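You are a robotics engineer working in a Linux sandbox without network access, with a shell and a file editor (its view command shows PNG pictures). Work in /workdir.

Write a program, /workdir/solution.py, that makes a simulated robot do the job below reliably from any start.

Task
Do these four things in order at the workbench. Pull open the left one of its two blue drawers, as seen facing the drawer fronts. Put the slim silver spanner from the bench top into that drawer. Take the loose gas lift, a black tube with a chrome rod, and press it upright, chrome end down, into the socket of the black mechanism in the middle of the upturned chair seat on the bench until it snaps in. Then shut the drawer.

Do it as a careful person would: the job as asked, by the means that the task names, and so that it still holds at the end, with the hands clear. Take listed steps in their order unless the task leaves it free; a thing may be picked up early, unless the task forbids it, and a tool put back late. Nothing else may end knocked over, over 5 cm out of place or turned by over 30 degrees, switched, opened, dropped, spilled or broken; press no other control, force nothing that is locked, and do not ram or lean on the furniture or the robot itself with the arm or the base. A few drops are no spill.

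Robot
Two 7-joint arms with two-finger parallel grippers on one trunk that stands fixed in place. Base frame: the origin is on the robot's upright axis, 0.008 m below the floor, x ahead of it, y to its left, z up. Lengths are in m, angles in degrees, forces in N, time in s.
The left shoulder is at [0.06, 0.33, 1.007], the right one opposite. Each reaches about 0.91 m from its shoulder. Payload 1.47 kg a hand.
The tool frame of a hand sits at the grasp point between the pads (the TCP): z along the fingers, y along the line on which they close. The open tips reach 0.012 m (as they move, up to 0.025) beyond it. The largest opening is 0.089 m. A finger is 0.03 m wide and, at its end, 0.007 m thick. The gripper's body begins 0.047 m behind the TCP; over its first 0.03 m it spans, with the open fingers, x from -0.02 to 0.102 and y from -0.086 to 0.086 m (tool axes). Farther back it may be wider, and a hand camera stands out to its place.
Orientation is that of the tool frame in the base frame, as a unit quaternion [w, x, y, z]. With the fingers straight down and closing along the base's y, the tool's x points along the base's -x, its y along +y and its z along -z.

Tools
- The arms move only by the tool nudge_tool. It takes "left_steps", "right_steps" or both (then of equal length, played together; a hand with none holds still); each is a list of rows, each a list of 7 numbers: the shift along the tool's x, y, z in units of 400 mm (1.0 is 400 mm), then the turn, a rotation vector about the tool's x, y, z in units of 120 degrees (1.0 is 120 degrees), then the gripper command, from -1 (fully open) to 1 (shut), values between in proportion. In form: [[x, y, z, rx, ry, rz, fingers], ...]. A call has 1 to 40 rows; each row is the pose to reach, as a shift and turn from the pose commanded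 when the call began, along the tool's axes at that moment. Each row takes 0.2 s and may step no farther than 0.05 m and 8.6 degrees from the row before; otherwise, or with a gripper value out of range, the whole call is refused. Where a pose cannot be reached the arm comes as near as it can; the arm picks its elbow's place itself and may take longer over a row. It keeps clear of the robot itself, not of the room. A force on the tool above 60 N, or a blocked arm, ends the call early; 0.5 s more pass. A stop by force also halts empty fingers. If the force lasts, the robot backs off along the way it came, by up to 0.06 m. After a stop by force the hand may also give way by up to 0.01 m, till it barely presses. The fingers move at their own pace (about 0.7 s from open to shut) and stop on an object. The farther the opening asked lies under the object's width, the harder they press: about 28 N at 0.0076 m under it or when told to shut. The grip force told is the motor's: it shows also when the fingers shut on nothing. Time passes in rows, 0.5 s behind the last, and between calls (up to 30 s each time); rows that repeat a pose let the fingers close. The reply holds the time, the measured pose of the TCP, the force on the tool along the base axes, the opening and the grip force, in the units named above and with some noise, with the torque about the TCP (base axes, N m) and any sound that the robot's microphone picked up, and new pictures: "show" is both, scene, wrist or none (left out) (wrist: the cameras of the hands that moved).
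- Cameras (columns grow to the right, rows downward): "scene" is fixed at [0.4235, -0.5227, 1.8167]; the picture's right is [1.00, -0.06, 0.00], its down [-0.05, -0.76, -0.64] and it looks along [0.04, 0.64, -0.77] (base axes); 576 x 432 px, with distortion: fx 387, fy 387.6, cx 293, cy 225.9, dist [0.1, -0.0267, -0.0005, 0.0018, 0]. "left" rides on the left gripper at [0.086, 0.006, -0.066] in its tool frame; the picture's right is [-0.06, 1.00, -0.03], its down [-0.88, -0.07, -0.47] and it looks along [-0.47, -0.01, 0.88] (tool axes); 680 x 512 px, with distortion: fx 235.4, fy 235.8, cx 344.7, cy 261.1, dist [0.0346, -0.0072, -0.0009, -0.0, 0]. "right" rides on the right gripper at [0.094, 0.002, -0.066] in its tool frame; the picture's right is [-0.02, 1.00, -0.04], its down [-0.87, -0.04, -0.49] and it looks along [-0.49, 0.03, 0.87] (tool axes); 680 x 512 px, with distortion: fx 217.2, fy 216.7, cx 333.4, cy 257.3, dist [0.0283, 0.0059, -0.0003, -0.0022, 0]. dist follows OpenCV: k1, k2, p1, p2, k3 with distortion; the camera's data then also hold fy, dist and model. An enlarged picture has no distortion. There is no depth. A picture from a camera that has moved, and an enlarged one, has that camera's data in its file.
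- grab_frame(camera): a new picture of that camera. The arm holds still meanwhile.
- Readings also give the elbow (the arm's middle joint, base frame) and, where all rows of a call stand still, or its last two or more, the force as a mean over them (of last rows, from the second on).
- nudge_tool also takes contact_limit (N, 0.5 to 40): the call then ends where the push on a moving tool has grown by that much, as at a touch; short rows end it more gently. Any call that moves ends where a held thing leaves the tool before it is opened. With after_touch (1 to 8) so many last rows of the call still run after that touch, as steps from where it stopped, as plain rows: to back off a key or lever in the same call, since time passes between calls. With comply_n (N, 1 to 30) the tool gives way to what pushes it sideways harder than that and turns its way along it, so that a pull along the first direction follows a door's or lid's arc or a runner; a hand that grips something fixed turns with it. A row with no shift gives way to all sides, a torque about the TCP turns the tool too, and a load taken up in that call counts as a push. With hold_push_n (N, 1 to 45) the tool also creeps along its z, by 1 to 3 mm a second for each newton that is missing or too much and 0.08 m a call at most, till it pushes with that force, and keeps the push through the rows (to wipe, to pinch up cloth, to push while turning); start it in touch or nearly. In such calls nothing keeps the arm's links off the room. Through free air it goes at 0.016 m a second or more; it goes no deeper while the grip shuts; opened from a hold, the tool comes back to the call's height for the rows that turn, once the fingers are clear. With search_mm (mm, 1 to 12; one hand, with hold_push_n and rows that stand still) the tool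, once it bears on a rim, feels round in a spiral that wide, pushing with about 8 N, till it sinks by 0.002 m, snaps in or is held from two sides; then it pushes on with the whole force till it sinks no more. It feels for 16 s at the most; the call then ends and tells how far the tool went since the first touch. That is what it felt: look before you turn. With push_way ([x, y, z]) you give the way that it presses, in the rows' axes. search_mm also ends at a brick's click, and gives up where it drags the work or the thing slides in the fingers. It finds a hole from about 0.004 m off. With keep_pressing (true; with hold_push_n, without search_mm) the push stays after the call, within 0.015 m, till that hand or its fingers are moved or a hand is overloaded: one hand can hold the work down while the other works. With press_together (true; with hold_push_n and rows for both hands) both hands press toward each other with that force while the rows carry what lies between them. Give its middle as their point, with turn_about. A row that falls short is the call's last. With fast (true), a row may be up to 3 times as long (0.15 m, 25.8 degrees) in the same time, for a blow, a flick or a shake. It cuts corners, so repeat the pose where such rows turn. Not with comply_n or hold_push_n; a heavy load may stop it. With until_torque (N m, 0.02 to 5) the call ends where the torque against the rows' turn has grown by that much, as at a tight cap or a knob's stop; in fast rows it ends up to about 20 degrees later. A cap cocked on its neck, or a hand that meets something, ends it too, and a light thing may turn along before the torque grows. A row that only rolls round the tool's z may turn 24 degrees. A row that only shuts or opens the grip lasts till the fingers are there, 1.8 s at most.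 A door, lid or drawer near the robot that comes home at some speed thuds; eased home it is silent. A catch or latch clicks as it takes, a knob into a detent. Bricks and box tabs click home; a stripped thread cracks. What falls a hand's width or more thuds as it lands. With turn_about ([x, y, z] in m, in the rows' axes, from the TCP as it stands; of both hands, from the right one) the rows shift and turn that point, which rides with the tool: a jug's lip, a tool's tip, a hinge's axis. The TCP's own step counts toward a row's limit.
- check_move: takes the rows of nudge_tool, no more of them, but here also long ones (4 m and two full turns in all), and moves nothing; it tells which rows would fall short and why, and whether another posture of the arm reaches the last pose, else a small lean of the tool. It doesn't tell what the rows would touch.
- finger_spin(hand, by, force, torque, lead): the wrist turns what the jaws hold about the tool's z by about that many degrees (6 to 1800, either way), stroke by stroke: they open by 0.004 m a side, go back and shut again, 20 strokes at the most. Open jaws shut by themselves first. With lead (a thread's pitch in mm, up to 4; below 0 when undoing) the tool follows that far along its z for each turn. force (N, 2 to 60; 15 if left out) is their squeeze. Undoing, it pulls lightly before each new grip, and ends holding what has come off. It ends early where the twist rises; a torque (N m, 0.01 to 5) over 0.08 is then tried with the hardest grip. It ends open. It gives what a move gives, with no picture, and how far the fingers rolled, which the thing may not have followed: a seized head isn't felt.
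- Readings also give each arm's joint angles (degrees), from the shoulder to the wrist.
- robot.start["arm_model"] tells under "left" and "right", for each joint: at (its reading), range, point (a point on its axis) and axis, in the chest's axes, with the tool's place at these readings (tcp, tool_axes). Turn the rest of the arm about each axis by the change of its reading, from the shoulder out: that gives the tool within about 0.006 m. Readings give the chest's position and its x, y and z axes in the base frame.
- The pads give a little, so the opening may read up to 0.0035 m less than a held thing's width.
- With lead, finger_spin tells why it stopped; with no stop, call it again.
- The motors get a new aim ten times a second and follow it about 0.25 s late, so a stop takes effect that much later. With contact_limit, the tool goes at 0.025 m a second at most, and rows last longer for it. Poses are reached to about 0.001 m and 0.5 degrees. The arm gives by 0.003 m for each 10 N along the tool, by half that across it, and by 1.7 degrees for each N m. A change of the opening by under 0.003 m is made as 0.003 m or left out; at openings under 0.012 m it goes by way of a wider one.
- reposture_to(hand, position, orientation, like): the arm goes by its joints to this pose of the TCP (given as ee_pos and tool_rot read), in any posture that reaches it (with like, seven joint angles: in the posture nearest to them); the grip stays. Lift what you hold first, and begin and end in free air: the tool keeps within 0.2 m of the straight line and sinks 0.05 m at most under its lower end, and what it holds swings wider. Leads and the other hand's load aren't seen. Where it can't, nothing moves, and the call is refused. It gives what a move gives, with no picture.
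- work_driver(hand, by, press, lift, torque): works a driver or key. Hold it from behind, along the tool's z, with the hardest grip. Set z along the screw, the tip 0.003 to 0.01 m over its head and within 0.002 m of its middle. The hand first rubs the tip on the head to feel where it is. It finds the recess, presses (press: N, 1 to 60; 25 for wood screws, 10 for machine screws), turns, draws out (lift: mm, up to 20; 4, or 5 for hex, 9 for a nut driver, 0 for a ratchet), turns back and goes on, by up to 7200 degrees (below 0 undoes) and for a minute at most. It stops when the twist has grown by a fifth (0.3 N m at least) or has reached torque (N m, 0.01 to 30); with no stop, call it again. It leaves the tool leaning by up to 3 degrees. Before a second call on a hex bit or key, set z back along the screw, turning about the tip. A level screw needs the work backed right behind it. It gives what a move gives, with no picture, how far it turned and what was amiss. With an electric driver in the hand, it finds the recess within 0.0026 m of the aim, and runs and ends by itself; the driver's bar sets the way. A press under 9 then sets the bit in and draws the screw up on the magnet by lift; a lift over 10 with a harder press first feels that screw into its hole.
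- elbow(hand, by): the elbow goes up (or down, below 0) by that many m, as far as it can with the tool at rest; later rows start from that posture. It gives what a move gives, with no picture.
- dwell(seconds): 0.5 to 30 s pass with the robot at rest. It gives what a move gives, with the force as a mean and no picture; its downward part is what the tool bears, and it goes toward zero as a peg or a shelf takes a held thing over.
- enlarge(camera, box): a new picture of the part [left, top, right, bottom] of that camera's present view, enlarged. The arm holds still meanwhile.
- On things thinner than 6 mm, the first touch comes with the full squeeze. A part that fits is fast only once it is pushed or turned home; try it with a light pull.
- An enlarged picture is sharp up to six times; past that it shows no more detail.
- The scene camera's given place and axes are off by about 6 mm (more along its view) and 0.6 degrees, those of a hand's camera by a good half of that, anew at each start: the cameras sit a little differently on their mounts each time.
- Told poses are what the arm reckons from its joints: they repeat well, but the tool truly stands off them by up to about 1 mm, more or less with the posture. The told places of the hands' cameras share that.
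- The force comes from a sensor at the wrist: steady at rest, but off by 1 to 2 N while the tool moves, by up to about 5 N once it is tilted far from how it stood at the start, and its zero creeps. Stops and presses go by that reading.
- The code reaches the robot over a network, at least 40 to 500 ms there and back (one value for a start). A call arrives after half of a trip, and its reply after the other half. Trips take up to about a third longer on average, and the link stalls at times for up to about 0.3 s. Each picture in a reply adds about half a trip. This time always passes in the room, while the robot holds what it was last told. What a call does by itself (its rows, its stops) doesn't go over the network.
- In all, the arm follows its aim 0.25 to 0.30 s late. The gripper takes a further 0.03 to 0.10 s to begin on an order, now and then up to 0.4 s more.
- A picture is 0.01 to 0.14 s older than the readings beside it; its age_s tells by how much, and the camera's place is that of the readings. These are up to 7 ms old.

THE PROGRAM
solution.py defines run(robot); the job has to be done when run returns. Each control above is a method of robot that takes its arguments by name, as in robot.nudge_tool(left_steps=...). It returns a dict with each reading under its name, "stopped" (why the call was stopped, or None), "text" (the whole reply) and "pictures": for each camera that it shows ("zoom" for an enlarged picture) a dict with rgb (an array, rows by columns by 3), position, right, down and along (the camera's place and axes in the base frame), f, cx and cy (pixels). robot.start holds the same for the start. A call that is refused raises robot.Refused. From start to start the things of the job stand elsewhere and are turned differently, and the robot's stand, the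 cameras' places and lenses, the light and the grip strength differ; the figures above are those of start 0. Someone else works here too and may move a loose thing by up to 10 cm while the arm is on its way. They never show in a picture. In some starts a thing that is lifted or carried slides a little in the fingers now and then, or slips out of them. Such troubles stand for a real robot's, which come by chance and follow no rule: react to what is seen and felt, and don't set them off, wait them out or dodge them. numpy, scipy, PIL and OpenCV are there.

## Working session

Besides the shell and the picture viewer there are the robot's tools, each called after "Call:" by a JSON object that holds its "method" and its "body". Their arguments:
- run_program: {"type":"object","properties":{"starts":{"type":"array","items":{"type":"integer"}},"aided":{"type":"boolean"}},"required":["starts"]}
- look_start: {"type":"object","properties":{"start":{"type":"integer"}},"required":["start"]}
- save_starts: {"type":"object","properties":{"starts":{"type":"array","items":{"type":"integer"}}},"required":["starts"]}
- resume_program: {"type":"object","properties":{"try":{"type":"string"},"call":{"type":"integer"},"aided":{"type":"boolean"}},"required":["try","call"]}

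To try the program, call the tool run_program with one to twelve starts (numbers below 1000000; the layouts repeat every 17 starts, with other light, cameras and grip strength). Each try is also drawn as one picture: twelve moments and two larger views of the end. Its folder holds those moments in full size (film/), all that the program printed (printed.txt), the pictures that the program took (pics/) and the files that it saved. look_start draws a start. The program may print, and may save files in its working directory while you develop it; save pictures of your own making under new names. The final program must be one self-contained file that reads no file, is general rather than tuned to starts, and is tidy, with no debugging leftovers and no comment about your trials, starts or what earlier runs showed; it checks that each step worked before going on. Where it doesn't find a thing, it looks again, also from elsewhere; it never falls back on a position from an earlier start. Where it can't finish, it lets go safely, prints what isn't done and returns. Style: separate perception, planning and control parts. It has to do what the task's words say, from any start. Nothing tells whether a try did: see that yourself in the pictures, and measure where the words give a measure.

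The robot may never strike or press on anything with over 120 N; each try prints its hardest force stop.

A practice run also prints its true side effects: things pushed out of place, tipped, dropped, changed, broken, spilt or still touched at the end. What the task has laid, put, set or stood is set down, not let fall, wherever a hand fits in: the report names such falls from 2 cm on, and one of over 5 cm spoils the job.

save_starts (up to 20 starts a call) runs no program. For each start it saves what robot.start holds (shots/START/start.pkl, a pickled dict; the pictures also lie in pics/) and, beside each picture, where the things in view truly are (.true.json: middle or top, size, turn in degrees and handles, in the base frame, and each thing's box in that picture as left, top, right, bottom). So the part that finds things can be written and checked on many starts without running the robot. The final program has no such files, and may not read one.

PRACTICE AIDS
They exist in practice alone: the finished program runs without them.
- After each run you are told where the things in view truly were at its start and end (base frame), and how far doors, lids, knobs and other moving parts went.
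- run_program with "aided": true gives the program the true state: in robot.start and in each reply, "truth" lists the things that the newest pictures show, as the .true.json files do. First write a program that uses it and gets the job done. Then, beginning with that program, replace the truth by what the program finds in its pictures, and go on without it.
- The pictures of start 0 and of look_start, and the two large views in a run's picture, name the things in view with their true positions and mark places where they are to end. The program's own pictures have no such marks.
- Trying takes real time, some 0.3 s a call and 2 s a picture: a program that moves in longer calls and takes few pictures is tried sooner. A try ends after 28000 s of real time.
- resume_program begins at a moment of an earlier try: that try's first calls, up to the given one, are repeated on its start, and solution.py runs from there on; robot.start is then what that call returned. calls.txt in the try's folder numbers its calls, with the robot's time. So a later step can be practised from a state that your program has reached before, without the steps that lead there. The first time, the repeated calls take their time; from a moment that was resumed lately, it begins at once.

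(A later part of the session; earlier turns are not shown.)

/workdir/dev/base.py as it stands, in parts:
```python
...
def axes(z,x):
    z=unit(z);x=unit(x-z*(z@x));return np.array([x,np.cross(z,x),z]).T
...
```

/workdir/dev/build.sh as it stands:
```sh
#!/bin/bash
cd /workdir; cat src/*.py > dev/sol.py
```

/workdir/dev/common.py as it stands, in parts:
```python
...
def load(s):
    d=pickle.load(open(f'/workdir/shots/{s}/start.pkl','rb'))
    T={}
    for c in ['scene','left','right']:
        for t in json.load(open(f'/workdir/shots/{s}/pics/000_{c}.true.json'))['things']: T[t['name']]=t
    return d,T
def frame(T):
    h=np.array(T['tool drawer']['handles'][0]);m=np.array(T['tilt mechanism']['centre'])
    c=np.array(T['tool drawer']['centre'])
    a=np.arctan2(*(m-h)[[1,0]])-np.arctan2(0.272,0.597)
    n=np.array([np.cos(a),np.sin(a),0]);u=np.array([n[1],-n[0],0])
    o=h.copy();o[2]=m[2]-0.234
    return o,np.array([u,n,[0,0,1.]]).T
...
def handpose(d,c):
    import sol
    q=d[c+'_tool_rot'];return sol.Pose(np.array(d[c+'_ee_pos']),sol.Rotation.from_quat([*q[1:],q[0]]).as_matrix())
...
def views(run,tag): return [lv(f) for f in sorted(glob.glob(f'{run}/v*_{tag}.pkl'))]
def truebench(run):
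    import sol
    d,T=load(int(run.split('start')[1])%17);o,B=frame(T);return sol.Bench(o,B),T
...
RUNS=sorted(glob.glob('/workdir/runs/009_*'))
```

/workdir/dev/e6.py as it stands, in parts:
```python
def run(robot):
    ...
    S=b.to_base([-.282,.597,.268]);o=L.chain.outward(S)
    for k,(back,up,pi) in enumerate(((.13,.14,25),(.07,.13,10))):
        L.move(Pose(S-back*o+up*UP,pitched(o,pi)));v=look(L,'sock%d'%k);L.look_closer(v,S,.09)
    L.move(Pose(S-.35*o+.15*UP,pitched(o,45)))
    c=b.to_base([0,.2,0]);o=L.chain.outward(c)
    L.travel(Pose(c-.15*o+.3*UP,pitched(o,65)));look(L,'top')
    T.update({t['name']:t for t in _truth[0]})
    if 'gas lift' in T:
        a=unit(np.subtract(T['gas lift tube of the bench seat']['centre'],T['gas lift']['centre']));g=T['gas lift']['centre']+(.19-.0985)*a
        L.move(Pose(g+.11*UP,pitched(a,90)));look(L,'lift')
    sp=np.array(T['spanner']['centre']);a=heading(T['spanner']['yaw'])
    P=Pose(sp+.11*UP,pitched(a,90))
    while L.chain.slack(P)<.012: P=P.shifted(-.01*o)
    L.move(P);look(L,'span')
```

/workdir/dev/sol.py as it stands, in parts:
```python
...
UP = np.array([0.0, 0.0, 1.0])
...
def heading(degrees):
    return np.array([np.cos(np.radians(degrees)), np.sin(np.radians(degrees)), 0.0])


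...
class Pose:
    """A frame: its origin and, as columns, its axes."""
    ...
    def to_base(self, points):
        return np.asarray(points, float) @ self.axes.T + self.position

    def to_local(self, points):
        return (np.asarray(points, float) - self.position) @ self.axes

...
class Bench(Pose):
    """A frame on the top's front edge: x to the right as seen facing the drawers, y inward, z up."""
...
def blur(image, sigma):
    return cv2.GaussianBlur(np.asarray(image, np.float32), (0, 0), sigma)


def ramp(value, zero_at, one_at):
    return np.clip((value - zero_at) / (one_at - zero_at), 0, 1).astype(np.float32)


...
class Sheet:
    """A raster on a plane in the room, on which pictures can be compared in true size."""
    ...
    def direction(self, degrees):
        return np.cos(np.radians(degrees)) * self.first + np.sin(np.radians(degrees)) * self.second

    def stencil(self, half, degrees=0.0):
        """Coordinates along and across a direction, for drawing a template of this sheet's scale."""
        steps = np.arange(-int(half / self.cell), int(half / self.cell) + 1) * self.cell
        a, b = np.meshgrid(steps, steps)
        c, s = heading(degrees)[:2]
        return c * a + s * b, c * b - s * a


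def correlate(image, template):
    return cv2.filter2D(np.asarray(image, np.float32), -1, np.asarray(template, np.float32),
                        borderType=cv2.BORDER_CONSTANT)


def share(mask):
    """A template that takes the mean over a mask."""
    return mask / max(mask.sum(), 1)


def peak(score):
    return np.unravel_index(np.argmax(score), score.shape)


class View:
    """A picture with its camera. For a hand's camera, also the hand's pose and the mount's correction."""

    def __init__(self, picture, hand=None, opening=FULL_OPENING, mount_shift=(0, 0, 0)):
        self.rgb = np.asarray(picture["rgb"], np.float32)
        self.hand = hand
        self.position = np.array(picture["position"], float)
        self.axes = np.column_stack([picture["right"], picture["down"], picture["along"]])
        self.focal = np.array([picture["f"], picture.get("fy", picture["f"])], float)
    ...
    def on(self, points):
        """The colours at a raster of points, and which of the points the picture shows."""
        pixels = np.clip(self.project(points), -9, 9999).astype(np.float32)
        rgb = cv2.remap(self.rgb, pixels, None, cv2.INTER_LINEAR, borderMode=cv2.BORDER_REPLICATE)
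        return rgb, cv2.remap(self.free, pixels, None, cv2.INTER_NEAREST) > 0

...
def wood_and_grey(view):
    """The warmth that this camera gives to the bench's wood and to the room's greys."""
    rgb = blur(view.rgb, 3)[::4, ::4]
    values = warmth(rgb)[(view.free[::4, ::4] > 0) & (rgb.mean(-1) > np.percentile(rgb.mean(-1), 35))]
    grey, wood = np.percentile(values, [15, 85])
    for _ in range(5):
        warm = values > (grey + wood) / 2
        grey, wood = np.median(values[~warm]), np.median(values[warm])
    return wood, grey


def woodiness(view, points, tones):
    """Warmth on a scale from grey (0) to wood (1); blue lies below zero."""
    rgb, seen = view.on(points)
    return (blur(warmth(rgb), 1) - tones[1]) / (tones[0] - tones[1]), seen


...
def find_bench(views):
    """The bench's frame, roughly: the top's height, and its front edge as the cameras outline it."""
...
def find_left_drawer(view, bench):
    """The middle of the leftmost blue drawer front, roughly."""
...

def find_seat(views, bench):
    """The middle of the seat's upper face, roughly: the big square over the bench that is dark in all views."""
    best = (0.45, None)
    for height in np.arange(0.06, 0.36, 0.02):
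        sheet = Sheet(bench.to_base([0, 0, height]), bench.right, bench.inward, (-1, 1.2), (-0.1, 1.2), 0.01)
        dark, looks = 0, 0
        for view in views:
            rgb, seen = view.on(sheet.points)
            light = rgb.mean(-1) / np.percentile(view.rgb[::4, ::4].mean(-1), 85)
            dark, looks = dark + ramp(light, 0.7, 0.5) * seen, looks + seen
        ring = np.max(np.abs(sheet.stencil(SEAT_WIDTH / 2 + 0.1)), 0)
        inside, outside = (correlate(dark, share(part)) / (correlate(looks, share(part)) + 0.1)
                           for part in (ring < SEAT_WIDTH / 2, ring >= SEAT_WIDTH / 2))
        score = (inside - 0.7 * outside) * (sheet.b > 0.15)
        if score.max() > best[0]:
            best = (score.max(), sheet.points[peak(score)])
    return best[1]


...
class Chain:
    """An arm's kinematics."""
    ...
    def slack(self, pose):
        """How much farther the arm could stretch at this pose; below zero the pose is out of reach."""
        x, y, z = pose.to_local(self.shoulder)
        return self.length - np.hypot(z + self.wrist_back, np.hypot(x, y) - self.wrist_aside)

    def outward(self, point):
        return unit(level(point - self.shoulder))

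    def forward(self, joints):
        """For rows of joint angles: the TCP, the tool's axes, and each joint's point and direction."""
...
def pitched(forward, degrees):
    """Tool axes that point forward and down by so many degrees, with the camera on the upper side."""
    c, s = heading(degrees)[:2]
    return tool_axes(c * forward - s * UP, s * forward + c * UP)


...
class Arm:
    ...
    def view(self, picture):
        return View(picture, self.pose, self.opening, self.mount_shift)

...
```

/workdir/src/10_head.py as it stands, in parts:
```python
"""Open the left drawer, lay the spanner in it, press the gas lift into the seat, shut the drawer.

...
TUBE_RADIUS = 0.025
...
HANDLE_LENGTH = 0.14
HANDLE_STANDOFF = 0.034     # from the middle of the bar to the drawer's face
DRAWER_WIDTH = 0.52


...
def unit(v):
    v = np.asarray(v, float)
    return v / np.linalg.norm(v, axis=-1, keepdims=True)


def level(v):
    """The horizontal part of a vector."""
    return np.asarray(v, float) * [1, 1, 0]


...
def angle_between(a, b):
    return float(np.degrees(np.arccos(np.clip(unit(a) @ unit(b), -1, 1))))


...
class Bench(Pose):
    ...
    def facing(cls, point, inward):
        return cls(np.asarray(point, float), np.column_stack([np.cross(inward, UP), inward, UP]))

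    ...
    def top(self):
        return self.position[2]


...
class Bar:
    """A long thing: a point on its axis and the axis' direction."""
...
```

View /workdir/dev/v.png

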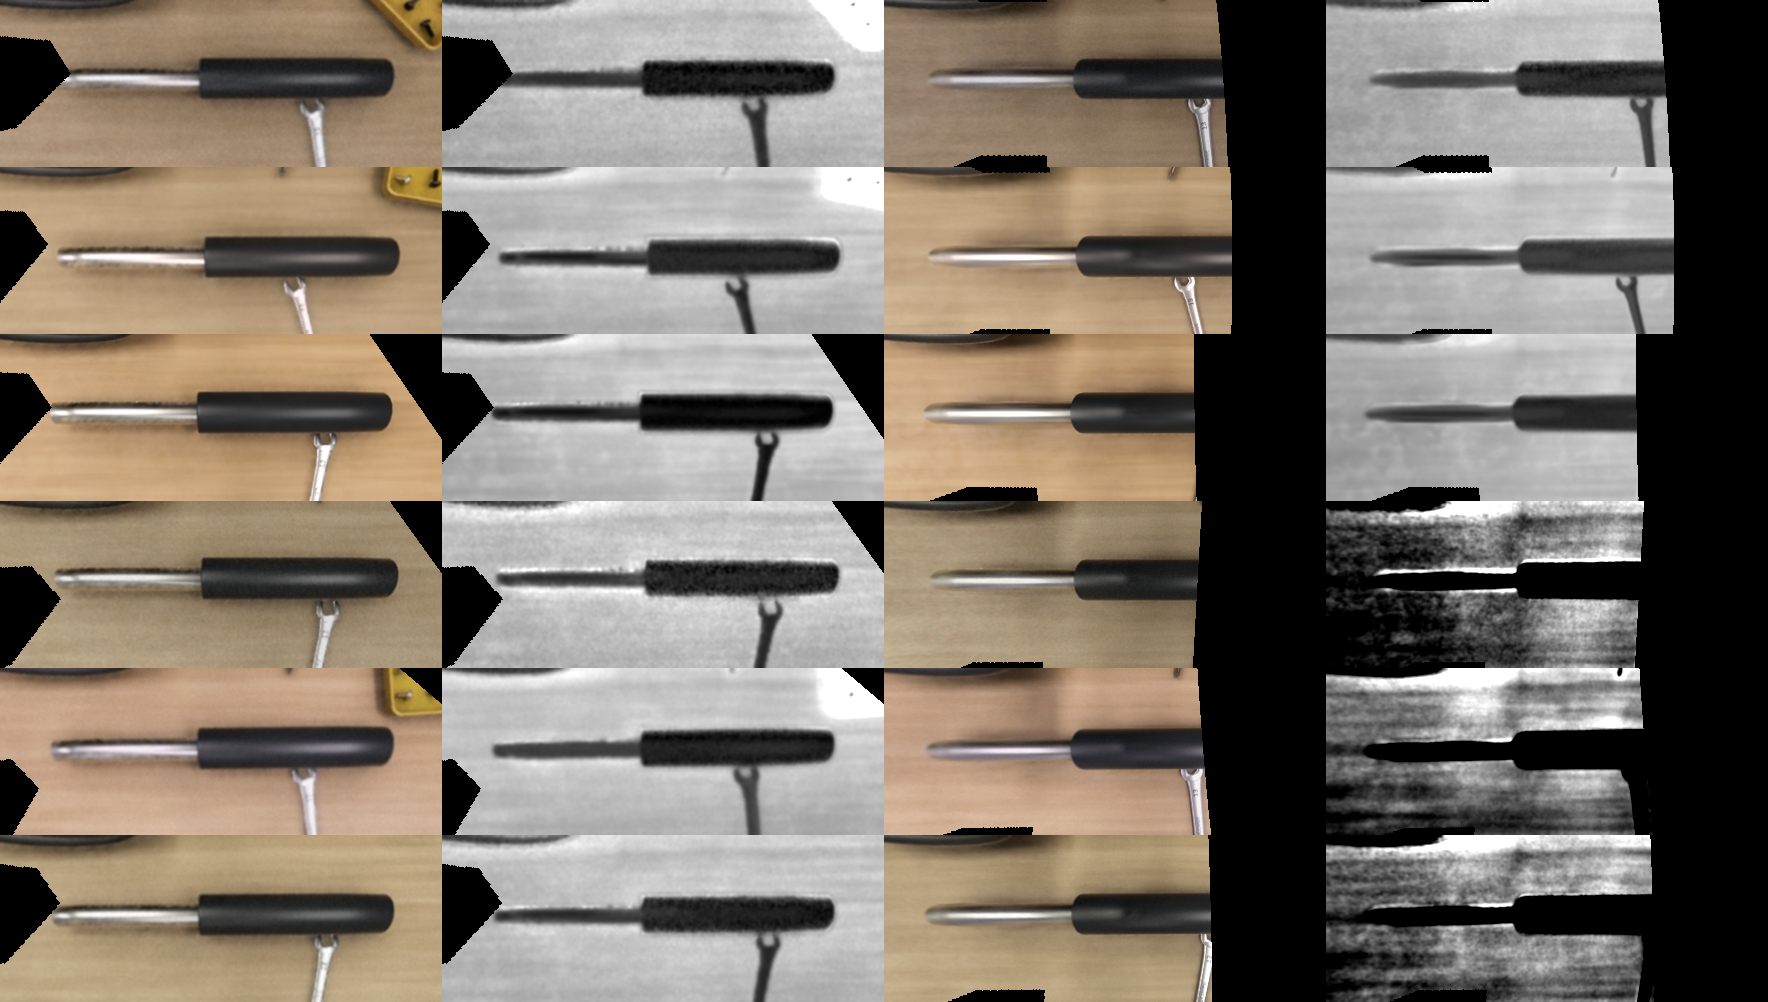

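View /workdir/dev/m0.png

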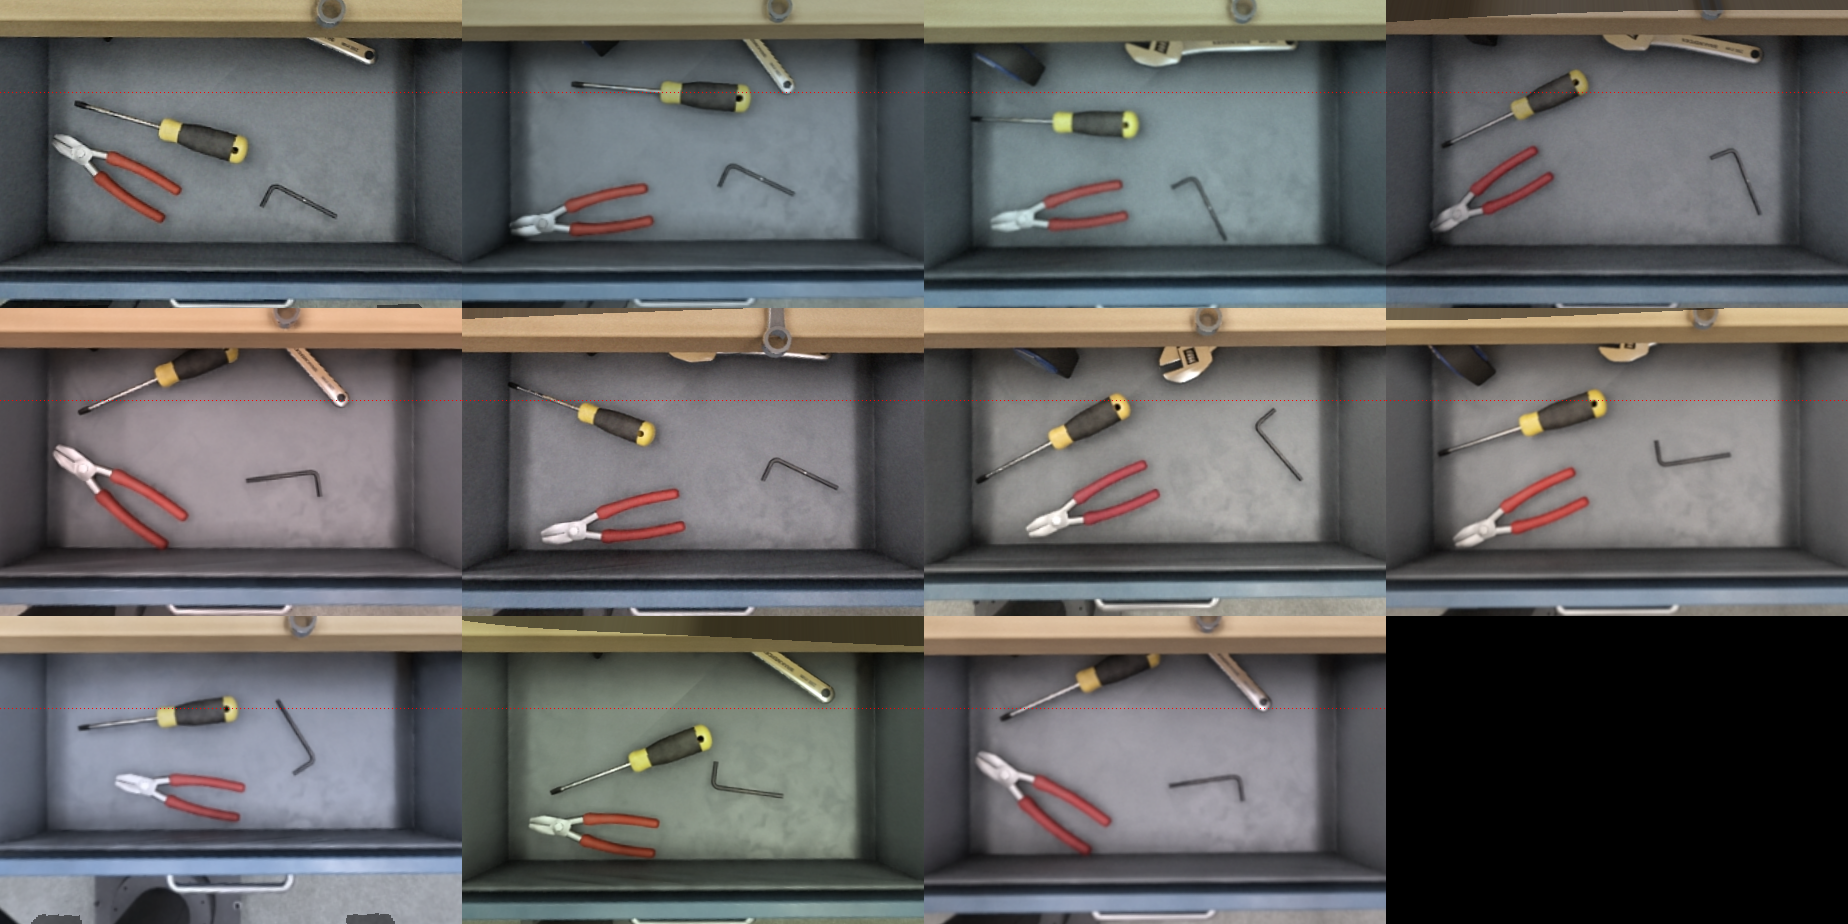

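```bash
cd /workdir/dev; cat > t8.py <<'E'
from common import *
from sol import *
for r in RUNS[:11]:
    print(r[-8:],' '.join('%s %.2f/%.2f'%(t,*wood_and_grey(views(r,t)[0])) for t in('start','seat1','top','lift','span','h1','h2','tub')))
for s in range(17):
    d,T=load(s);o,B=frame(T);b=Bench(o,B)
    chest=Pose(np.array(d["chest position"]),np.array(d["chest axes"]).T)
    L,R=[Chain(d['arm_model'][k],chest) for k in('left','right')]
    sp=np.array(T['spanner']['centre'])+.022*UP if 'spanner' in T else b.to_base([.06,.1,.025]);a=heading(T['spanner']['yaw']) if 'spanner' in T else b.inward
    a=a*np.sign(a@b.inward)
    g=b.to_base([-.07,.21,.028])
    vs=[View(d['pictures']['scene'])]+[View(d['pictures'][k],handpose(d,k)) for k in('left','right')]
    bb=find_bench(vs);h=find_left_drawer(vs[2],bb)
    print(s,'span L',[int(1e3*L.slack(Pose(sp,pitched(a,90-l)))) for l in(0,15,30)],'R',[int(1e3*R.slack(Pose(sp,pitched(a,90-l)))) for l in(0,15,30,45)],'lift',[int(1e3*L.slack(Pose(g,pitched(b.right,90-l)))) for l in(0,15,30)],'ins',int(1e3*L.slack(Pose(b.to_base([-.282,.597,.5]),pitched(L.outward(b.to_base([-.282,.597,.5])),0)))),'drawer',b.to_local(h).round(3))
E
OMP_NUM_THREADS=1 python t8.py
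```

```text
_start12 start 0.27/0.03 seat1 0.29/-0.00 top 0.30/0.03 lift 0.30/-0.00 span 0.29/-0.00 h1 0.34/0.04 h2 0.39/0.04 tub 0.31/0.03
_start14 start 0.38/0.16 seat1 0.38/0.12 top 0.39/0.16 lift 0.40/0.08 span 0.38/0.12 h1 0.22/-0.01 h2 0.30/-0.02 tub 0.21/-0.02
_start18 start 0.30/0.08 seat1 0.32/0.06 top 0.32/0.08 lift 0.33/0.04 span 0.31/0.06 h1 0.22/-0.03 h2 0.29/-0.03 tub 0.20/-0.03
9_start2 start 0.18/0.00 seat1 0.20/-0.02 top 0.19/0.00 lift 0.23/0.18 span 0.19/-0.02 h1 0.25/0.02 h2 0.34/0.02 tub 0.31/0.01
_start21 start 0.36/0.10 seat1 0.40/0.05 top 0.38/0.10 lift 0.40/0.06 span 0.39/0.10 h1 0.35/0.10 h2 0.42/0.10 tub 0.34/0.10
_start22 start 0.40/0.16 seat1 0.41/0.11 top 0.41/0.17 lift 0.45/0.38 span 0.40/0.12 h1 0.35/0.09 h2 0.43/0.09 tub 0.33/0.08
_start26 start 0.27/0.05 seat1 0.28/0.01 top 0.27/0.05 lift 0.32/0.26 span 0.27/0.05 h1 0.30/0.08 h2 0.36/0.08 tub 0.29/0.08
_start27 start 0.28/0.04 seat1 0.31/-0.00 top 0.30/0.04 lift 0.34/0.27 span 0.29/0.01 h1 0.36/0.09 h2 0.45/0.09 tub 0.38/0.06
_start28 start 0.26/-0.01 seat1 0.26/-0.04 top 0.26/-0.01 lift 0.30/0.25 span 0.26/-0.04 h1 0.22/-0.05 h2 0.29/-0.05 tub 0.19/-0.05
_start32 start 0.45/0.22 seat1 0.45/0.15 top 0.45/0.22 lift 0.47/0.14 span 0.45/0.15 h1 0.42/0.17 h2 0.48/0.18 tub 0.18/0.06
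9_start4 start 0.29/0.05 seat1 0.30/0.02 top 0.30/0.06 lift 0.33/0.29 span 0.30/0.05 h1 0.26/0.02 h2 0.31/0.02 tub 0.25/0.02
0 span L [38, 77, 107] R [3, 65, 114, 145] lift [84, 131, 169] ins 29 drawer [ 0.016  0.014 -0.093]
1 span L [49, 59, 62] R [-89, -34, 9, 40] lift [92, 139, 176] ins 33 drawer [ 0.014  0.011 -0.069]
2 span L [43, 68, 86] R [-33, 26, 75, 105] lift [90, 134, 168] ins 12 drawer [ 0.009  0.025 -0.109]
3 span L [20, 49, 70] R [-1, 59, 109, 140] lift [71, 119, 157] ins 22 drawer [ 0.011  0.008 -0.066]
4 span L [18, 52, 79] R [-76, -15, 34, 64] lift [76, 124, 162] ins 34 drawer [ 0.012  0.019 -0.08 ]
5 span L [54, 76, 91] R [-84, -25, 21, 52] lift [112, 159, 195] ins 56 drawer [ 0.012  0.024 -0.096]
6 span L [54, 94, 126] R [-15, 44, 93, 122] lift [102, 145, 178] ins 20 drawer [ 0.017  0.026 -0.089]
7 span L [58, 92, 119] R [10, 71, 119, 148] lift [111, 158, 195] ins 57 drawer [ 0.03   0.021 -0.084]
8 span L [75, 90, 98] R [-68, -11, 35, 65] lift [122, 169, 206] ins 67 drawer [ 0.011  0.022 -0.078]
9 span L [94, 134, 164] R [-102, -40, 9, 40] lift [130, 173, 206] ins 38 drawer [ 0.017  0.018 -0.091]
10 span L [144, 157, 162] R [-59, -1, 45, 77] lift [182, 227, 261] ins 87 drawer [ 0.024  0.015 -0.079]
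11 span L [157, 184, 202] R [-24, 37, 86, 116] lift [179, 217, 245] ins 52 drawer [ 0.01   0.034 -0.111]
12 span L [-19, -4, 4] R [-2, 55, 101, 130] lift [47, 96, 135] ins 19 drawer [ 0.016  0.018 -0.094]
13 span L [64, 78, 85] R [-63, -5, 40, 71] lift [124, 169, 205] ins 49 drawer [ 0.013  0.032 -0.106]
14 span L [-3, 4, 6] R [-47, 6, 49, 77] lift [54, 104, 143] ins 33 drawer [ 0.015  0.025 -0.095]
15 span L [102, 136, 161] R [-89, -28, 21, 52] lift [139, 181, 213] ins 42 drawer [ 0.017  0.02  -0.087]
16 span L [32, 55, 69] R [-60, -1, 46, 76] lift [94, 141, 178] ins 45 drawer [ 0.013  0.019 -0.081]
```

```bash
cd /workdir; tail -5 runs/009_start9/log.txt | cut -c1-400; tail -3 runs/009_start9/printed.txt | cut -c1-400; for r in runs/009_*; do grep -B1 -h 'v003\|v005' $r/log.txt | grep -v 'view\|--' | sed 's/.* q /q /' | tr '\n' ' '; echo; done; python -c "
import pickle;d=pickle.load(open('shots/0/start.pkl','rb'));print(d['arm_model']['left']['range'])
for s in range(17):
    d=pickle.load(open(f'shots/{s}/start.pkl','rb'));print(d['left_ee_pos'],d['right_ee_pos'],end=';')"; grep -h -i "snap\|blocked\|search" runs/00[2-6]*/printed.txt | cut -c1-600 | head
```

```text
29.3  r nud [0.3984, -0.0298, 0.7955] F [-0.5, 1.2, 0.9] T [-0.19, -0.02, -0.12] w 0.0343 q [80, 24, -53, 152, -51, -35, -50]  
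31.3  r nud [0.5047, 0.0953, 0.8739] F [-0.4, 0.2, 0.5] T [-0.05, -0.04, -0.02] w 0.0888 q [66, 58, -56, 64, -122, -63, 53]  
34.5  r nud [0.4648, 0.0503, 0.9136] F [-0.4, 0.2, 0.6] T [-0.02, -0.04, -0.02] w 0.0888 q [78, 56, -74, 78, -116, -73, 135]  
   view v005_r_tub.pkl
REFUSED travel reposture_to it found no way there; nothing moved
Refused: it found no way there; nothing moved
q [-2, -2, 18, 140, -124, -16, 17]   q [-90, 19, 114, 140, -23, 35, 2]   
q [26, 8, -9, 130, -120, -20, 8]   q [67, 43, -68, 96, -124, -64, 118]   
q [-36, 14, 70, 140, -45, 3, -65]   q [68, 48, -63, 80, -126, -68, 131]   
q [29, -2, 8, 150, -38, -4, -54]   q [-46, 62, 100, 127, -72, 70, 44]   
q [-48, 16, 75, 142, -62, 2, -54]   q [-38, 15, 71, 125, -18, 36, -3]   
q [-24, 14, 58, 140, -47, -1, -65]   q [70, 48, -63, 82, -125, -66, 128]   
q [4, 9, 39, 138, -42, 1, -58]   q [78, 56, -74, 79, -116, -72, 134]   
q [35, -1, 17, 148, 4, -3, -94]   q [-1, 4, 46, 126, -2, 36, -5]   
q [24, -2, 28, 144, -64, 7, -16]   q [11, -3, 40, 134, -2, 33, 12]   
q [16, 7, 26, 140, -47, -1, -49]   q [-4, 12, 50, 123, -14, 35, 6]   
q [-49, 16, 76, 142, -61, 2, -54]   q [-34, 13, 67, 126, -14, 35, -5]   
q [3, 9, 39, 138, -43, 0, -57]   q [78, 56, -74, 78, -116, -73, 135]   
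[[-175.0, 175.0], [-116.0, 118.0], [-175.0, 175.0], [-3.0, 181.0], [-175.0, 175.0], [-95.0, 178.0], [-175.0, 175.0]]
[0.3003, 0.2507, 1.2558] [0.3199, -0.0146, 1.1972];[0.2472, 0.3033, 1.2844] [0.3916, 0.0043, 1.1724];[0.2822, 0.2719, 1.282] [0.3194, -0.0245, 1.2522];[0.2997, 0.2519, 1.2307] [0.3163, -0.0493, 1.2332];[0.2976, 0.2546, 1.2772] [0.3196, -0.0233, 1.2208];[0.3394, 0.3737, 1.1921] [0.32, -0.01, 1.2264];[0.2809, 0.2726, 1.2613] [0.3203, -0.0087, 1.2144];[0.2788, 0.2743, 1.238] [0.3861, -0.066, 1.196];[0.307, 0.3463, 1.2364] [0.3199, -0.016, 1.2376];[0.3008, 0.3515, 1.2469] [0.3188, 0.0307, 1.1672];[0.3694, 0.5156, 1.1938] [0.3189, 0.0298, 1.1741];[0.3872, 0.4838, 1.1851] [0.3198, 0.0151, 1.2193];[0.3117, 0.2369, 1.2464] [0.3063, -0.0944, 1.2821];[0.3321, 0.4037, 1.2544] [0.391, -0.0206, 1.1932];[0.3289, 0.2125, 1.2853] [0.3191, -0.0269, 1.2096];[0.3186, 0.4503, 1.2141] [0.315, 0.0569, 1.2208];[0.2887, 0.2644, 1.2745] [0.3178, -0.0387, 1.2482];mv err 0.0000 left t 120.8 [0.8537, 0.5939, 1.1976] F [-2.8, -5.8, -1.8] T [-0.08, 0.2, 0.72] w 0.0491 27.4 q [-7.7, 48.6, -31.2, 63.2, -25.6, -25.3, 47.1] stopped in row 11 (left hand): the arm was blocked; the commanded pose is now the measured one {'heard': 'snap'}
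heard: snap
stopped in row 11 (left hand): the arm was blocked; the commanded pose is now the measured one
```

```bash
cd /workdir/dev; cat > t9.py <<'E'
from common import *
from sol import *
import re
d,T=load(0)
chest=Pose(np.array(d["chest position"]),np.array(d["chest axes"]).T);R=Chain(d['arm_model']['right'],chest)
for r in RUNS[:12]:
    b,T=truebench(r)
    L=[l for l in open(r+'/log.txt') if ' r nud' in l or ' r rep' in l]
    print(r[-8:],b.to_local(R.shoulder).round(2))
    for l in [L[k] for k in (2,5,6,9)]:
        q=eval(re.search(r' q (\[.*?\])',l)[1]);p=R.forward(np.radians([q]))[2][0]
        print('    ',q,'elbow',p[3].round(2),'wrist',p[5].round(2),p[6].round(2))
E
python t9.py
```

```text
_start12 [-0.1  -0.6   0.26]
     [7, 46, 3, 144, -24, -52, -98] elbow [ 0.3  -0.3   1.17] wrist [ 0.32 -0.28  0.82] [ 0.42 -0.21  0.8 ]
     [18, 61, 6, 116, -14, -40, -96] elbow [ 0.33 -0.24  1.1 ] wrist [ 0.4  -0.17  0.77] [ 0.5  -0.1   0.75]
     [2, 65, 2, 154, -22, -79, -113] elbow [ 0.35 -0.32  1.08] wrist [ 0.19 -0.32  0.77] [ 0.3  -0.27  0.75]
     [1, 14, 4, 169, -31, -37, -94] elbow [ 0.18 -0.32  1.28] wrist [ 0.24 -0.31  0.93] [ 0.34 -0.24  0.9 ]
_start14 [-0.15 -0.64  0.26]
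     [23, 50, -12, 130, -38, -50, -79] elbow [ 0.3  -0.24  1.16] wrist [ 0.39 -0.27  0.82] [ 0.47 -0.17  0.8 ]
     [26, 67, -5, 100, -32, -35, -74] elbow [ 0.32 -0.21  1.07] wrist [ 0.47 -0.17  0.76] [ 0.54 -0.07  0.74]
     [24, 64, -17, 142, -32, -75, -90] elbow [ 0.33 -0.23  1.09] wrist [ 0.28 -0.34  0.76] [ 0.37 -0.25  0.75]
     [29, 17, -29, 157, -58, -37, -71] elbow [ 0.19 -0.29  1.27] wrist [ 0.31 -0.33  0.95] [ 0.38 -0.24  0.91]
_start18 [-0.12 -0.69  0.25]
     [31, 49, -10, 125, -34, -43, -76] elbow [ 0.28 -0.21  1.16] wrist [ 0.41 -0.2   0.83] [ 0.47 -0.1   0.81]
     [34, 68, -3, 92, -31, -27, -72] elbow [ 0.3  -0.17  1.07] wrist [ 0.47 -0.08  0.77] [0.53 0.03 0.75]
     [37, 59, -15, 142, -26, -68, -84] elbow [ 0.29 -0.17  1.11] wrist [ 0.29 -0.26  0.77] [ 0.36 -0.17  0.76]
     [34, 15, -19, 152, -54, -28, -65] elbow [ 0.17 -0.27  1.28] wrist [ 0.33 -0.26  0.96] [ 0.38 -0.15  0.92]
9_start2 [-0.02 -0.65  0.26]
     [-7, 41, 35, 126, -173, 24, 54] elbow [ 0.29 -0.33  1.2 ] wrist [ 0.42 -0.16  0.92] [ 0.41 -0.11  0.81]
     [11, 63, 27, 92, -159, 17, 42] elbow [ 0.33 -0.25  1.1 ] wrist [ 0.5  -0.06  0.85] [0.49 0.   0.75]
     [-57, 80, 48, 149, -177, 48, 1] elbow [ 0.25 -0.56  1.02] wrist [ 0.28 -0.27  0.82] [ 0.29 -0.17  0.75]
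     [-72, 73, 82, 160, -124, 51, -26] elbow [ 0.2  -0.58  1.09] wrist [ 0.29 -0.26  0.97] [ 0.31 -0.16  0.91]
_start21 [-0.13 -0.67  0.26]
     [-35, 67, 53, 116, -154, 17, -1] elbow [ 0.32 -0.46  1.09] wrist [ 0.48 -0.24  0.87] [ 0.47 -0.13  0.8 ]
     [-9, 81, 47, 84, -140, 14, -10] elbow [ 0.36 -0.34  1.02] wrist [ 0.54 -0.12  0.81] [ 0.54 -0.01  0.75]
     [-52, 74, 50, 135, -176, 27, 3] elbow [ 0.27 -0.53  1.06] wrist [ 0.37 -0.29  0.82] [ 0.36 -0.19  0.75]
     [-58, 37, 67, 144, -127, 9, -14] elbow [ 0.2  -0.47  1.23] wrist [ 0.38 -0.29  0.98] [ 0.37 -0.19  0.91]
_start22 [-0.13 -0.69  0.26]
     [31, 51, -9, 124, -34, -43, -77] elbow [ 0.29 -0.2   1.15] wrist [ 0.4  -0.19  0.82] [ 0.47 -0.09  0.8 ]
     [34, 70, -2, 90, -30, -27, -74] elbow [ 0.3  -0.17  1.06] wrist [ 0.47 -0.07  0.76] [0.53 0.03 0.75]
     [38, 63, -14, 139, -23, -69, -86] elbow [ 0.29 -0.16  1.09] wrist [ 0.29 -0.26  0.76] [ 0.36 -0.16  0.74]
     [35, 18, -19, 151, -53, -31, -67] elbow [ 0.18 -0.26  1.27] wrist [ 0.33 -0.25  0.95] [ 0.38 -0.15  0.91]
_start26 [-0.06 -0.71  0.25]
     [64, 58, -37, 122, -34, -51, -48] elbow [ 0.21 -0.1   1.13] wrist [ 0.4  -0.15  0.84] [ 0.44 -0.03  0.81]
     [54, 73, -24, 85, -38, -30, -41] elbow [ 0.25 -0.1   1.05] wrist [ 0.47 -0.03  0.79] [0.5  0.09 0.75]
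     [75, 69, -33, 140, -11, -71, -56] elbow [ 0.16 -0.06  1.07] wrist [ 0.28 -0.21  0.78] [ 0.33 -0.1   0.75]
     [79, 24, -53, 152, -51, -35, -50] elbow [ 0.13 -0.19  1.26] wrist [ 0.31 -0.21  0.96] [ 0.34 -0.1   0.92]
_start27 [-0.05 -0.67  0.25]
     [26, 46, 11, 136, -9, -44, -101] elbow [ 0.28 -0.21  1.17] wrist [ 0.31 -0.14  0.83] [ 0.4  -0.05  0.82]
     [38, 64, 9, 102, -1, -30, -101] elbow [ 0.28 -0.15  1.09] wrist [ 0.37 -0.01  0.78] [0.46 0.08 0.76]
     [32, 58, 5, 149, -9, -71, -101] elbow [ 0.29 -0.18  1.12] wrist [ 0.21 -0.21  0.78] [ 0.3  -0.12  0.76]
     [29, 8, 8, 164, -16, -27, -88] elbow [ 0.14 -0.28  1.29] wrist [ 0.23 -0.2   0.96] [ 0.31 -0.11  0.93]
_start28 [ 0.09 -0.64  0.26]
     [14, 36, 30, 131, -159, 31, 58] elbow [ 0.26 -0.25  1.22] wrist [ 0.33 -0.07  0.93] [ 0.33 -0.03  0.81]
     [25, 59, 23, 97, -148, 24, 44] elbow [ 0.3  -0.19  1.12] wrist [0.42 0.01 0.86] [0.41 0.07 0.75]
     [16, 43, 31, 144, -161, 51, 63] elbow [ 0.28 -0.24  1.19] wrist [ 0.25 -0.11  0.87] [ 0.24 -0.07  0.75]
     [12, 8, 35, 145, -131, 10, 44] elbow [ 0.14 -0.28  1.29] wrist [ 0.28 -0.1   1.03] [ 0.25 -0.05  0.92]
_start32 [-0.04 -0.7   0.26]
     [-3, 51, 39, 115, -165, 20, 40] elbow [ 0.31 -0.31  1.16] wrist [ 0.44 -0.1   0.91] [ 0.42 -0.03  0.8 ]
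     [20, 71, 26, 77, -147, 9, 28] elbow [ 0.33 -0.21  1.06] wrist [0.5  0.   0.84] [0.48 0.08 0.75]
     [-22, 60, 45, 139, -176, 41, 33] elbow [ 0.33 -0.4   1.12] wrist [ 0.33 -0.18  0.84] [ 0.31 -0.11  0.75]
     [-28, 23, 60, 142, -136, 10, 21] elbow [ 0.2  -0.35  1.27] wrist [ 0.35 -0.16  1.01] [ 0.32 -0.09  0.91]
9_start4 [-0.13 -0.67  0.26]
     [-34, 67, 53, 116, -154, 17, -1] elbow [ 0.32 -0.45  1.09] wrist [ 0.48 -0.23  0.87] [ 0.47 -0.13  0.8 ]
     [-9, 81, 47, 84, -141, 14, -9] elbow [ 0.36 -0.34  1.02] wrist [ 0.54 -0.12  0.81] [ 0.54 -0.01  0.75]
     [-52, 73, 50, 135, -176, 28, 3] elbow [ 0.27 -0.53  1.06] wrist [ 0.37 -0.3   0.82] [ 0.37 -0.2   0.75]
     [-56, 34, 66, 143, -128, 8, -11] elbow [ 0.2  -0.45  1.24] wrist [ 0.38 -0.29  0.99] [ 0.38 -0.19  0.92]
9_start9 [-0.06 -0.71  0.25]
     [64, 58, -37, 122, -35, -50, -48] elbow [ 0.21 -0.1   1.13] wrist [ 0.4  -0.15  0.84] [ 0.44 -0.03  0.81]
     [54, 73, -24, 85, -38, -30, -41] elbow [ 0.25 -0.1   1.05] wrist [ 0.47 -0.03  0.79] [0.5  0.09 0.75]
     [71, 68, -33, 141, -16, -73, -58] elbow [ 0.18 -0.07  1.08] wrist [ 0.29 -0.22  0.78] [ 0.33 -0.11  0.76]
     [80, 24, -53, 152, -51, -35, -50] elbow [ 0.13 -0.19  1.26] wrist [ 0.31 -0.21  0.96] [ 0.34 -0.1   0.92]
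```

```bash
cd /workdir && python - <<'E'
s=open('src/22_bench.py').read()
s=s.replace("    return wood, grey\n","    return wood, min(grey, wood - 0.2)\n")
i=s.index('def find_seat');seat=s[i:];s=s[:i]
s+='''def sight_handle(view, bench, near):
    """Where the line of sight to the middle of the handle's bar meets the upright plane through `near`."""
    sheet = Sheet(near, bench.right, UP, (-0.2, 0.2), (-0.12, 0.12), 0.001)
    wood, seen = woodiness(view, sheet.points, wood_and_grey(view))
    blue = np.percentile(wood[seen], 10) if seen.any() else 0
    if blue > -0.4:
        return None
    _, forward, down = bench.to_local(near) - bench.to_local(view.position)
    half = HANDLE_RADIUS * np.hypot(forward, down) / forward
    shape = [(-HANDLE_LENGTH / 2, HANDLE_LENGTH / 2, half, half, 2 * half)]
    score = match_shape(np.where(seen, ramp(wood, 0.8 * blue, 0.3 * blue), 0.5), sheet, shape, 0)
    print('handle', score.max())
    return sheet.points[peak(score)] if score.max() > 0.5 else None


def find_handle(views, bench, near):
    """The middle of the handle's bar, from views at different heights."""
    sighted = [sight_handle(view, bench, near) for view in views]
    if any(point is None for point in sighted):
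        return None
    sights = [unit(point - view.position) for point, view in zip(sighted, views)]
    planes = [unit(np.cross(sight, bench.right)) for sight in sights] + [0.01 * np.cross(sights[0], UP)]
    offsets = [plane @ point for plane, point in zip(planes, sighted + sighted[:1])]
    return np.linalg.lstsq(np.array(planes), offsets, rcond=None)[0]


def refine_bench(view, bench, handle):
    """The bench's frame with its origin over the handle, from a view from just under the top's level."""
    edge = level(handle) + TOP_SETBACK * bench.inward + bench.top * UP
    sheet = Sheet(edge, bench.right, UP, (-0.1, 0.1), (-0.04, 0.05), 0.0005)
    wood, seen = woodiness(view, sheet.points, wood_and_grey(view))
    profile = np.median(ramp(wood, 0.2, 0.8) * seen, axis=1)
    fall = -ndimage.gaussian_filter1d(profile, 3, order=1) * ndimage.minimum_filter1d(seen.mean(1) > 0.6, 15)
    rise = sheet.b[np.argmax(fall), 0] if fall.max() > 0.04 else 0.0
    return Bench.facing(edge + rise * UP, bench.inward)


def find_clutter(view, drawer):
    """A sheet on the open drawer's floor, and the mask of what lies on it."""
    sheet = Sheet(drawer.position, *drawer.axes.T[:2], (-TUB_WIDTH / 2, TUB_WIDTH / 2), (0, 0.3), 0.0025)
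    rgb = blur(view.on(sheet.points)[0], 0.7)
    floor = cv2.medianBlur(rgb.astype(np.uint8), 35).astype(np.float32)
    return sheet, ramp(np.abs(np.log((rgb + 8) / (floor + 8))).max(-1), 0.14, 0.26)


'''
open('src/22_bench.py','w').write(s)
open('src/25_seat.py','w').write(seat)

s=open('src/20_view.py').read()
s=s.replace('''class View:''','''def match_shape(mask, sheet, shape, degrees):
    """For each place on a sheet, how well a long thing fits the mask there (1 at best).

    A shape is a list of stretches: from, to, the half width that the thing fills, and the half widths
    between which both sides are free.
    """
    along, across = sheet.stencil(np.abs(shape).max() + 0.01, degrees)
    scores = []
    for first, last, filled, inner, outer in shape:
        inside, *sides = (correlate(mask, share((along > first) & (along < last) & (across > a) & (across < b)))
                          for a, b in ((-filled, filled), (inner, outer), (-outer, -inner)))
        scores.append(np.clip(inside - np.maximum(*sides), 0, 1))
    return np.prod(scores, 0) ** (1 / len(shape))


class View:''')
open('src/20_view.py','w').write(s)
s=open('src/10_head.py').read()
s=s.replace('''HANDLE_STANDOFF = 0.034     # from the middle of the bar to the drawer's face
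DRAWER_WIDTH = 0.52
''','''HANDLE_RADIUS = 0.006
HANDLE_STANDOFF = 0.034     # from the middle of the bar to the drawer's face
TOP_SETBACK = 0.017         # from the middle of the shut drawer's bar to the top's front edge
DRAWER_WIDTH = 0.52
TUB_WIDTH = 0.45            # inside the drawer
TUB_HEIGHT = 0.11           # from its floor to the upper edge of its front
TUB_OFFSET = (0, 0.062, -0.044)     # from the bar to the front edge of its floor, in the bench's axes
''')
open('src/10_head.py','w').write(s)
E
cat > src/24_things.py <<'E'
SPANNER_SHAPE = [(-0.07, 0, 0.006, 0.009, 0.016), (0, 0.07, 0.006, 0.009, 0.016)]
LIFT_SHAPE = [(0, 0.15, 0.023, 0.028, 0.04), (-0.15, 0, 0.005, 0.013, 0.026)]


def find_shape(mask_of, sheet, shape, least):
    """The place and direction at which a shape fits best, first on the whole sheet and then finely."""
    angles = np.arange(0, 360, 4.0)
    for _ in range(2):
        mask = mask_of(sheet)
        scores = np.array([match_shape(mask, sheet, shape, angle) for angle in angles])
        k, row, column = peak(scores)
        bar = Bar(sheet.points[row, column], sheet.direction(angles[k]))
        far = np.linalg.norm(sheet.points - bar.point, axis=-1) > .09
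        print('shape', scores.max().round(2), scores.max(0)[far].max().round(2), end=' ')
        if scores.max() < least:
            return None
        sheet = Sheet(bar.point, bar.along, np.cross(UP, bar.along), (-0.18, 0.18), (-0.06, 0.06), 0.001)
        angles = np.arange(-4, 4.1, 0.25)
    return bar


def find_on_top(view, bench, shape, height):
    """A long thing of this shape that is not of the wood's colour, with its axis so high over the top."""
    tones = wood_and_grey(view)

    def not_wood(sheet):
        wood, seen = woodiness(view, sheet.points, tones)
        return np.where(seen, ramp(wood, 0.8, 0.4), 0.5)

    sheet = Sheet(bench.to_base([0, 0, height]), bench.right, bench.inward, (-0.7, 0.6), (-0.1, 0.55), 0.003)
    return find_shape(not_wood, sheet, shape, 0.55)


def find_spanner(view, bench):
    """The middle of the spanner on the bench top."""
    return find_on_top(view, bench, SPANNER_SHAPE, 0.003)


def find_lift(view, bench):
    """The lying gas lift: the point where the rod leaves the tube, and the direction into the tube."""
    bar = find_on_top(view, bench, LIFT_SHAPE, TUBE_RADIUS)
    if bar is None:
        return None
    sight = view.position - bar.point
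    bulge = 0.6 * TUBE_RADIUS * abs(sight @ bar.along) / (sight[2] - 0.6 * TUBE_RADIUS)
    return Bar(bar.point + bulge * bar.along, bar.along)


E
bash dev/build.sh; cd dev; cat > t10.py <<'E'
from common import *
from sol import *
import time
for r in RUNS[:11]:
    b,T=truebench(r);[T.update(v.truth) for v in views(r,'top')]
    a=unit(np.subtract(T['gas lift tube of the bench seat']['centre'],T['gas lift']['centre']));g=T['gas lift']['centre']+(.166-.0985)*a
    print(r[-8:])
    for f,p,d,tags in((find_spanner,np.array(T['spanner']['centre']),heading(T['spanner']['yaw']),('top','span')),(find_lift,g,a,('top','lift'))):
        for t in tags:
            t0=time.time();x=f(views(r,t)[0],b)
            print('|',t,None if x is None else ('al %.1f ac %.1f ang %.1f'%((x.point-p)@d*1e3,(x.point-p)@np.cross(UP,d)*1e3,angle_between(x.along,d))),'%.1fs'%(time.time()-t0),end=' || ')
        print()
    h=b.to_base([0,0,-.11]);print((sight_handle(views(r,'h2')[0],b,h)-h)@b.axes)
E
OMP_NUM_THREADS=1 python t10.py
```

```text
_start12
shape 0.61 0.54 shape 0.83 0.04 | top al -3.4 ac 0.0 ang 0.5 2.0s || shape 0.93 0.19 shape 0.97 0.12 | span al -6.4 ac 0.4 ang 1.0 1.9s || 
shape 0.92 0.64 shape 0.92 0.51 | top al -4.8 ac -0.3 ang 0.3 2.3s || shape 0.94 0.55 shape 0.93 0.53 | lift al -5.0 ac -1.3 ang 0.3 2.3s || 
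handle 0.8891536
[ 0.002 -0.    -0.001]
_start14
shape 0.74 0.68 shape 0.89 0.46 | top al 151.0 ac 224.1 ang 77.3 1.9s || shape 0.81 0.27 shape 0.91 0.03 | span al -2.4 ac -1.1 ang 0.7 1.9s || 
shape 0.89 0.61 shape 0.88 0.61 | top al 8.2 ac 1.0 ang 0.7 2.3s || shape 0.9 0.59 shape 0.9 0.58 | lift al -13.1 ac -1.8 ang 0.7 2.3s || 
handle 0.85139304
[-0.001 -0.     0.   ]
_start18
shape 0.75 0.74 shape 0.86 0.02 | top al -4.6 ac 1.2 ang 0.6 1.9s || shape 0.88 0.15 shape 0.92 0.03 | span al -4.7 ac -0.6 ang 0.9 1.9s || 
shape 0.89 0.61 shape 0.9 0.61 | top al 6.7 ac -0.8 ang 0.0 2.3s || shape 0.89 0.69 shape 0.89 0.6 | lift al 4.0 ac -0.8 ang 0.0 2.3s || 
handle 0.7741385
[ 0.    -0.    -0.002]
9_start2
shape 0.8 0.76 shape 0.91 0.02 | top al -5.1 ac -1.1 ang 0.0 2.0s || shape 0.84 0.35 shape 0.9 0.01 | span al -3.1 ac -1.2 ang 1.0 2.0s || 
shape 0.94 0.71 shape 0.94 0.57 | top al 1.0 ac 0.6 ang 0.0 2.3s || shape 0.95 0.57 shape 0.94 0.54 | lift al -1.9 ac -1.4 ang 0.0 2.4s || 
handle 0.8556021
[ 0.     0.    -0.001]
_start21
shape 0.82 0.59 shape 0.95 0.08 | top al -4.8 ac 2.3 ang 0.0 1.9s || shape 0.89 0.22 shape 0.98 0.05 | span al -7.3 ac 0.4 ang 0.7 2.0s || 
shape 0.98 0.64 shape 0.98 0.58 | top al -5.9 ac -0.1 ang 0.2 2.4s || shape 0.94 0.59 shape 0.94 0.55 | lift al 0.8 ac -1.1 ang 0.2 2.3s || 
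handle 0.8249085
[ 0.002 -0.    -0.001]
_start22
shape 0.66 0.5 shape 0.82 0.45 | top al 126.6 ac 272.2 ang 90.7 2.0s || shape 0.82 0.29 shape 0.94 0.07 | span al -0.1 ac -1.9 ang 0.7 2.1s || 
shape 0.99 0.66 shape 0.98 0.62 | top al 9.2 ac -0.9 ang 0.1 2.4s || shape 0.88 0.54 shape 0.89 0.48 | lift al 4.5 ac -1.9 ang 0.1 2.4s || 
handle 0.90300804
[ 0.004  0.    -0.002]
_start26
shape 0.85 0.77 shape 0.93 0.55 | top al 60.3 ac 278.5 ang 100.8 2.0s || shape 0.87 0.2 shape 0.98 0.05 | span al -3.7 ac -1.8 ang 0.4 2.0s || 
shape 0.95 0.73 shape 0.95 0.58 | top al 11.1 ac 1.6 ang 0.3 2.4s || shape 0.89 0.5 shape 0.88 0.48 | lift al 4.4 ac -0.4 ang 0.3 2.4s || 
handle 0.7738156
[ 0.    -0.    -0.001]
_start27
shape 0.81 0.76 shape 0.91 0.47 | top al 157.7 ac 216.5 ang 76.6 2.1s || shape 0.85 0.16 shape 0.93 0.02 | span al -3.9 ac -0.9 ang 0.7 2.2s || 
shape 0.9 0.63 shape 0.91 0.6 | top al 9.3 ac 1.2 ang 0.1 2.8s || shape 0.79 0.48 shape 0.79 0.46 | lift al 6.2 ac -0.8 ang 0.1 2.8s || 
handle 0.83585095
[ 0.    -0.    -0.001]
_start28
shape 0.66 0.59 shape 0.76 0.01 | top al -3.8 ac 0.8 ang 1.4 2.2s || shape 0.96 0.19 shape 0.99 0.03 | span al -9.0 ac -0.6 ang 1.4 2.3s || 
shape 0.91 0.72 shape 0.9 0.53 | top al -21.9 ac 0.9 ang 0.8 2.6s || shape 0.94 0.62 shape 0.95 0.55 | lift al -12.6 ac -1.0 ang 0.3 2.6s || 
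handle 0.8748915
[ 0.    -0.    -0.002]
_start32
shape 0.75 0.6 shape 0.94 0.5 | top al 89.0 ac 266.9 ang 85.9 2.2s || shape 0.84 0.2 shape 0.93 0.03 | span al -1.1 ac -0.7 ang 0.1 2.2s || 
shape 0.95 0.7 shape 0.94 0.55 | top al -11.0 ac 0.7 ang 0.0 2.6s || shape 0.97 0.58 shape 0.96 0.57 | lift al 5.1 ac -0.3 ang 0.0 2.6s || 
handle 0.77068424
[ 0.001  0.    -0.002]
9_start4
shape 0.79 0.74 shape 0.91 0.1 | top al -5.3 ac -0.1 ang 0.0 2.2s || shape 0.88 0.32 shape 0.97 0.05 | span al -6.9 ac -0.5 ang 0.2 2.2s || 
shape 0.97 0.67 shape 0.96 0.53 | top al -5.0 ac -2.1 ang 0.2 2.6s || shape 0.97 0.68 shape 0.98 0.62 | lift al 5.5 ac -2.1 ang 0.3 2.5s || 
handle 0.822486
[-0.001  0.    -0.002]
```

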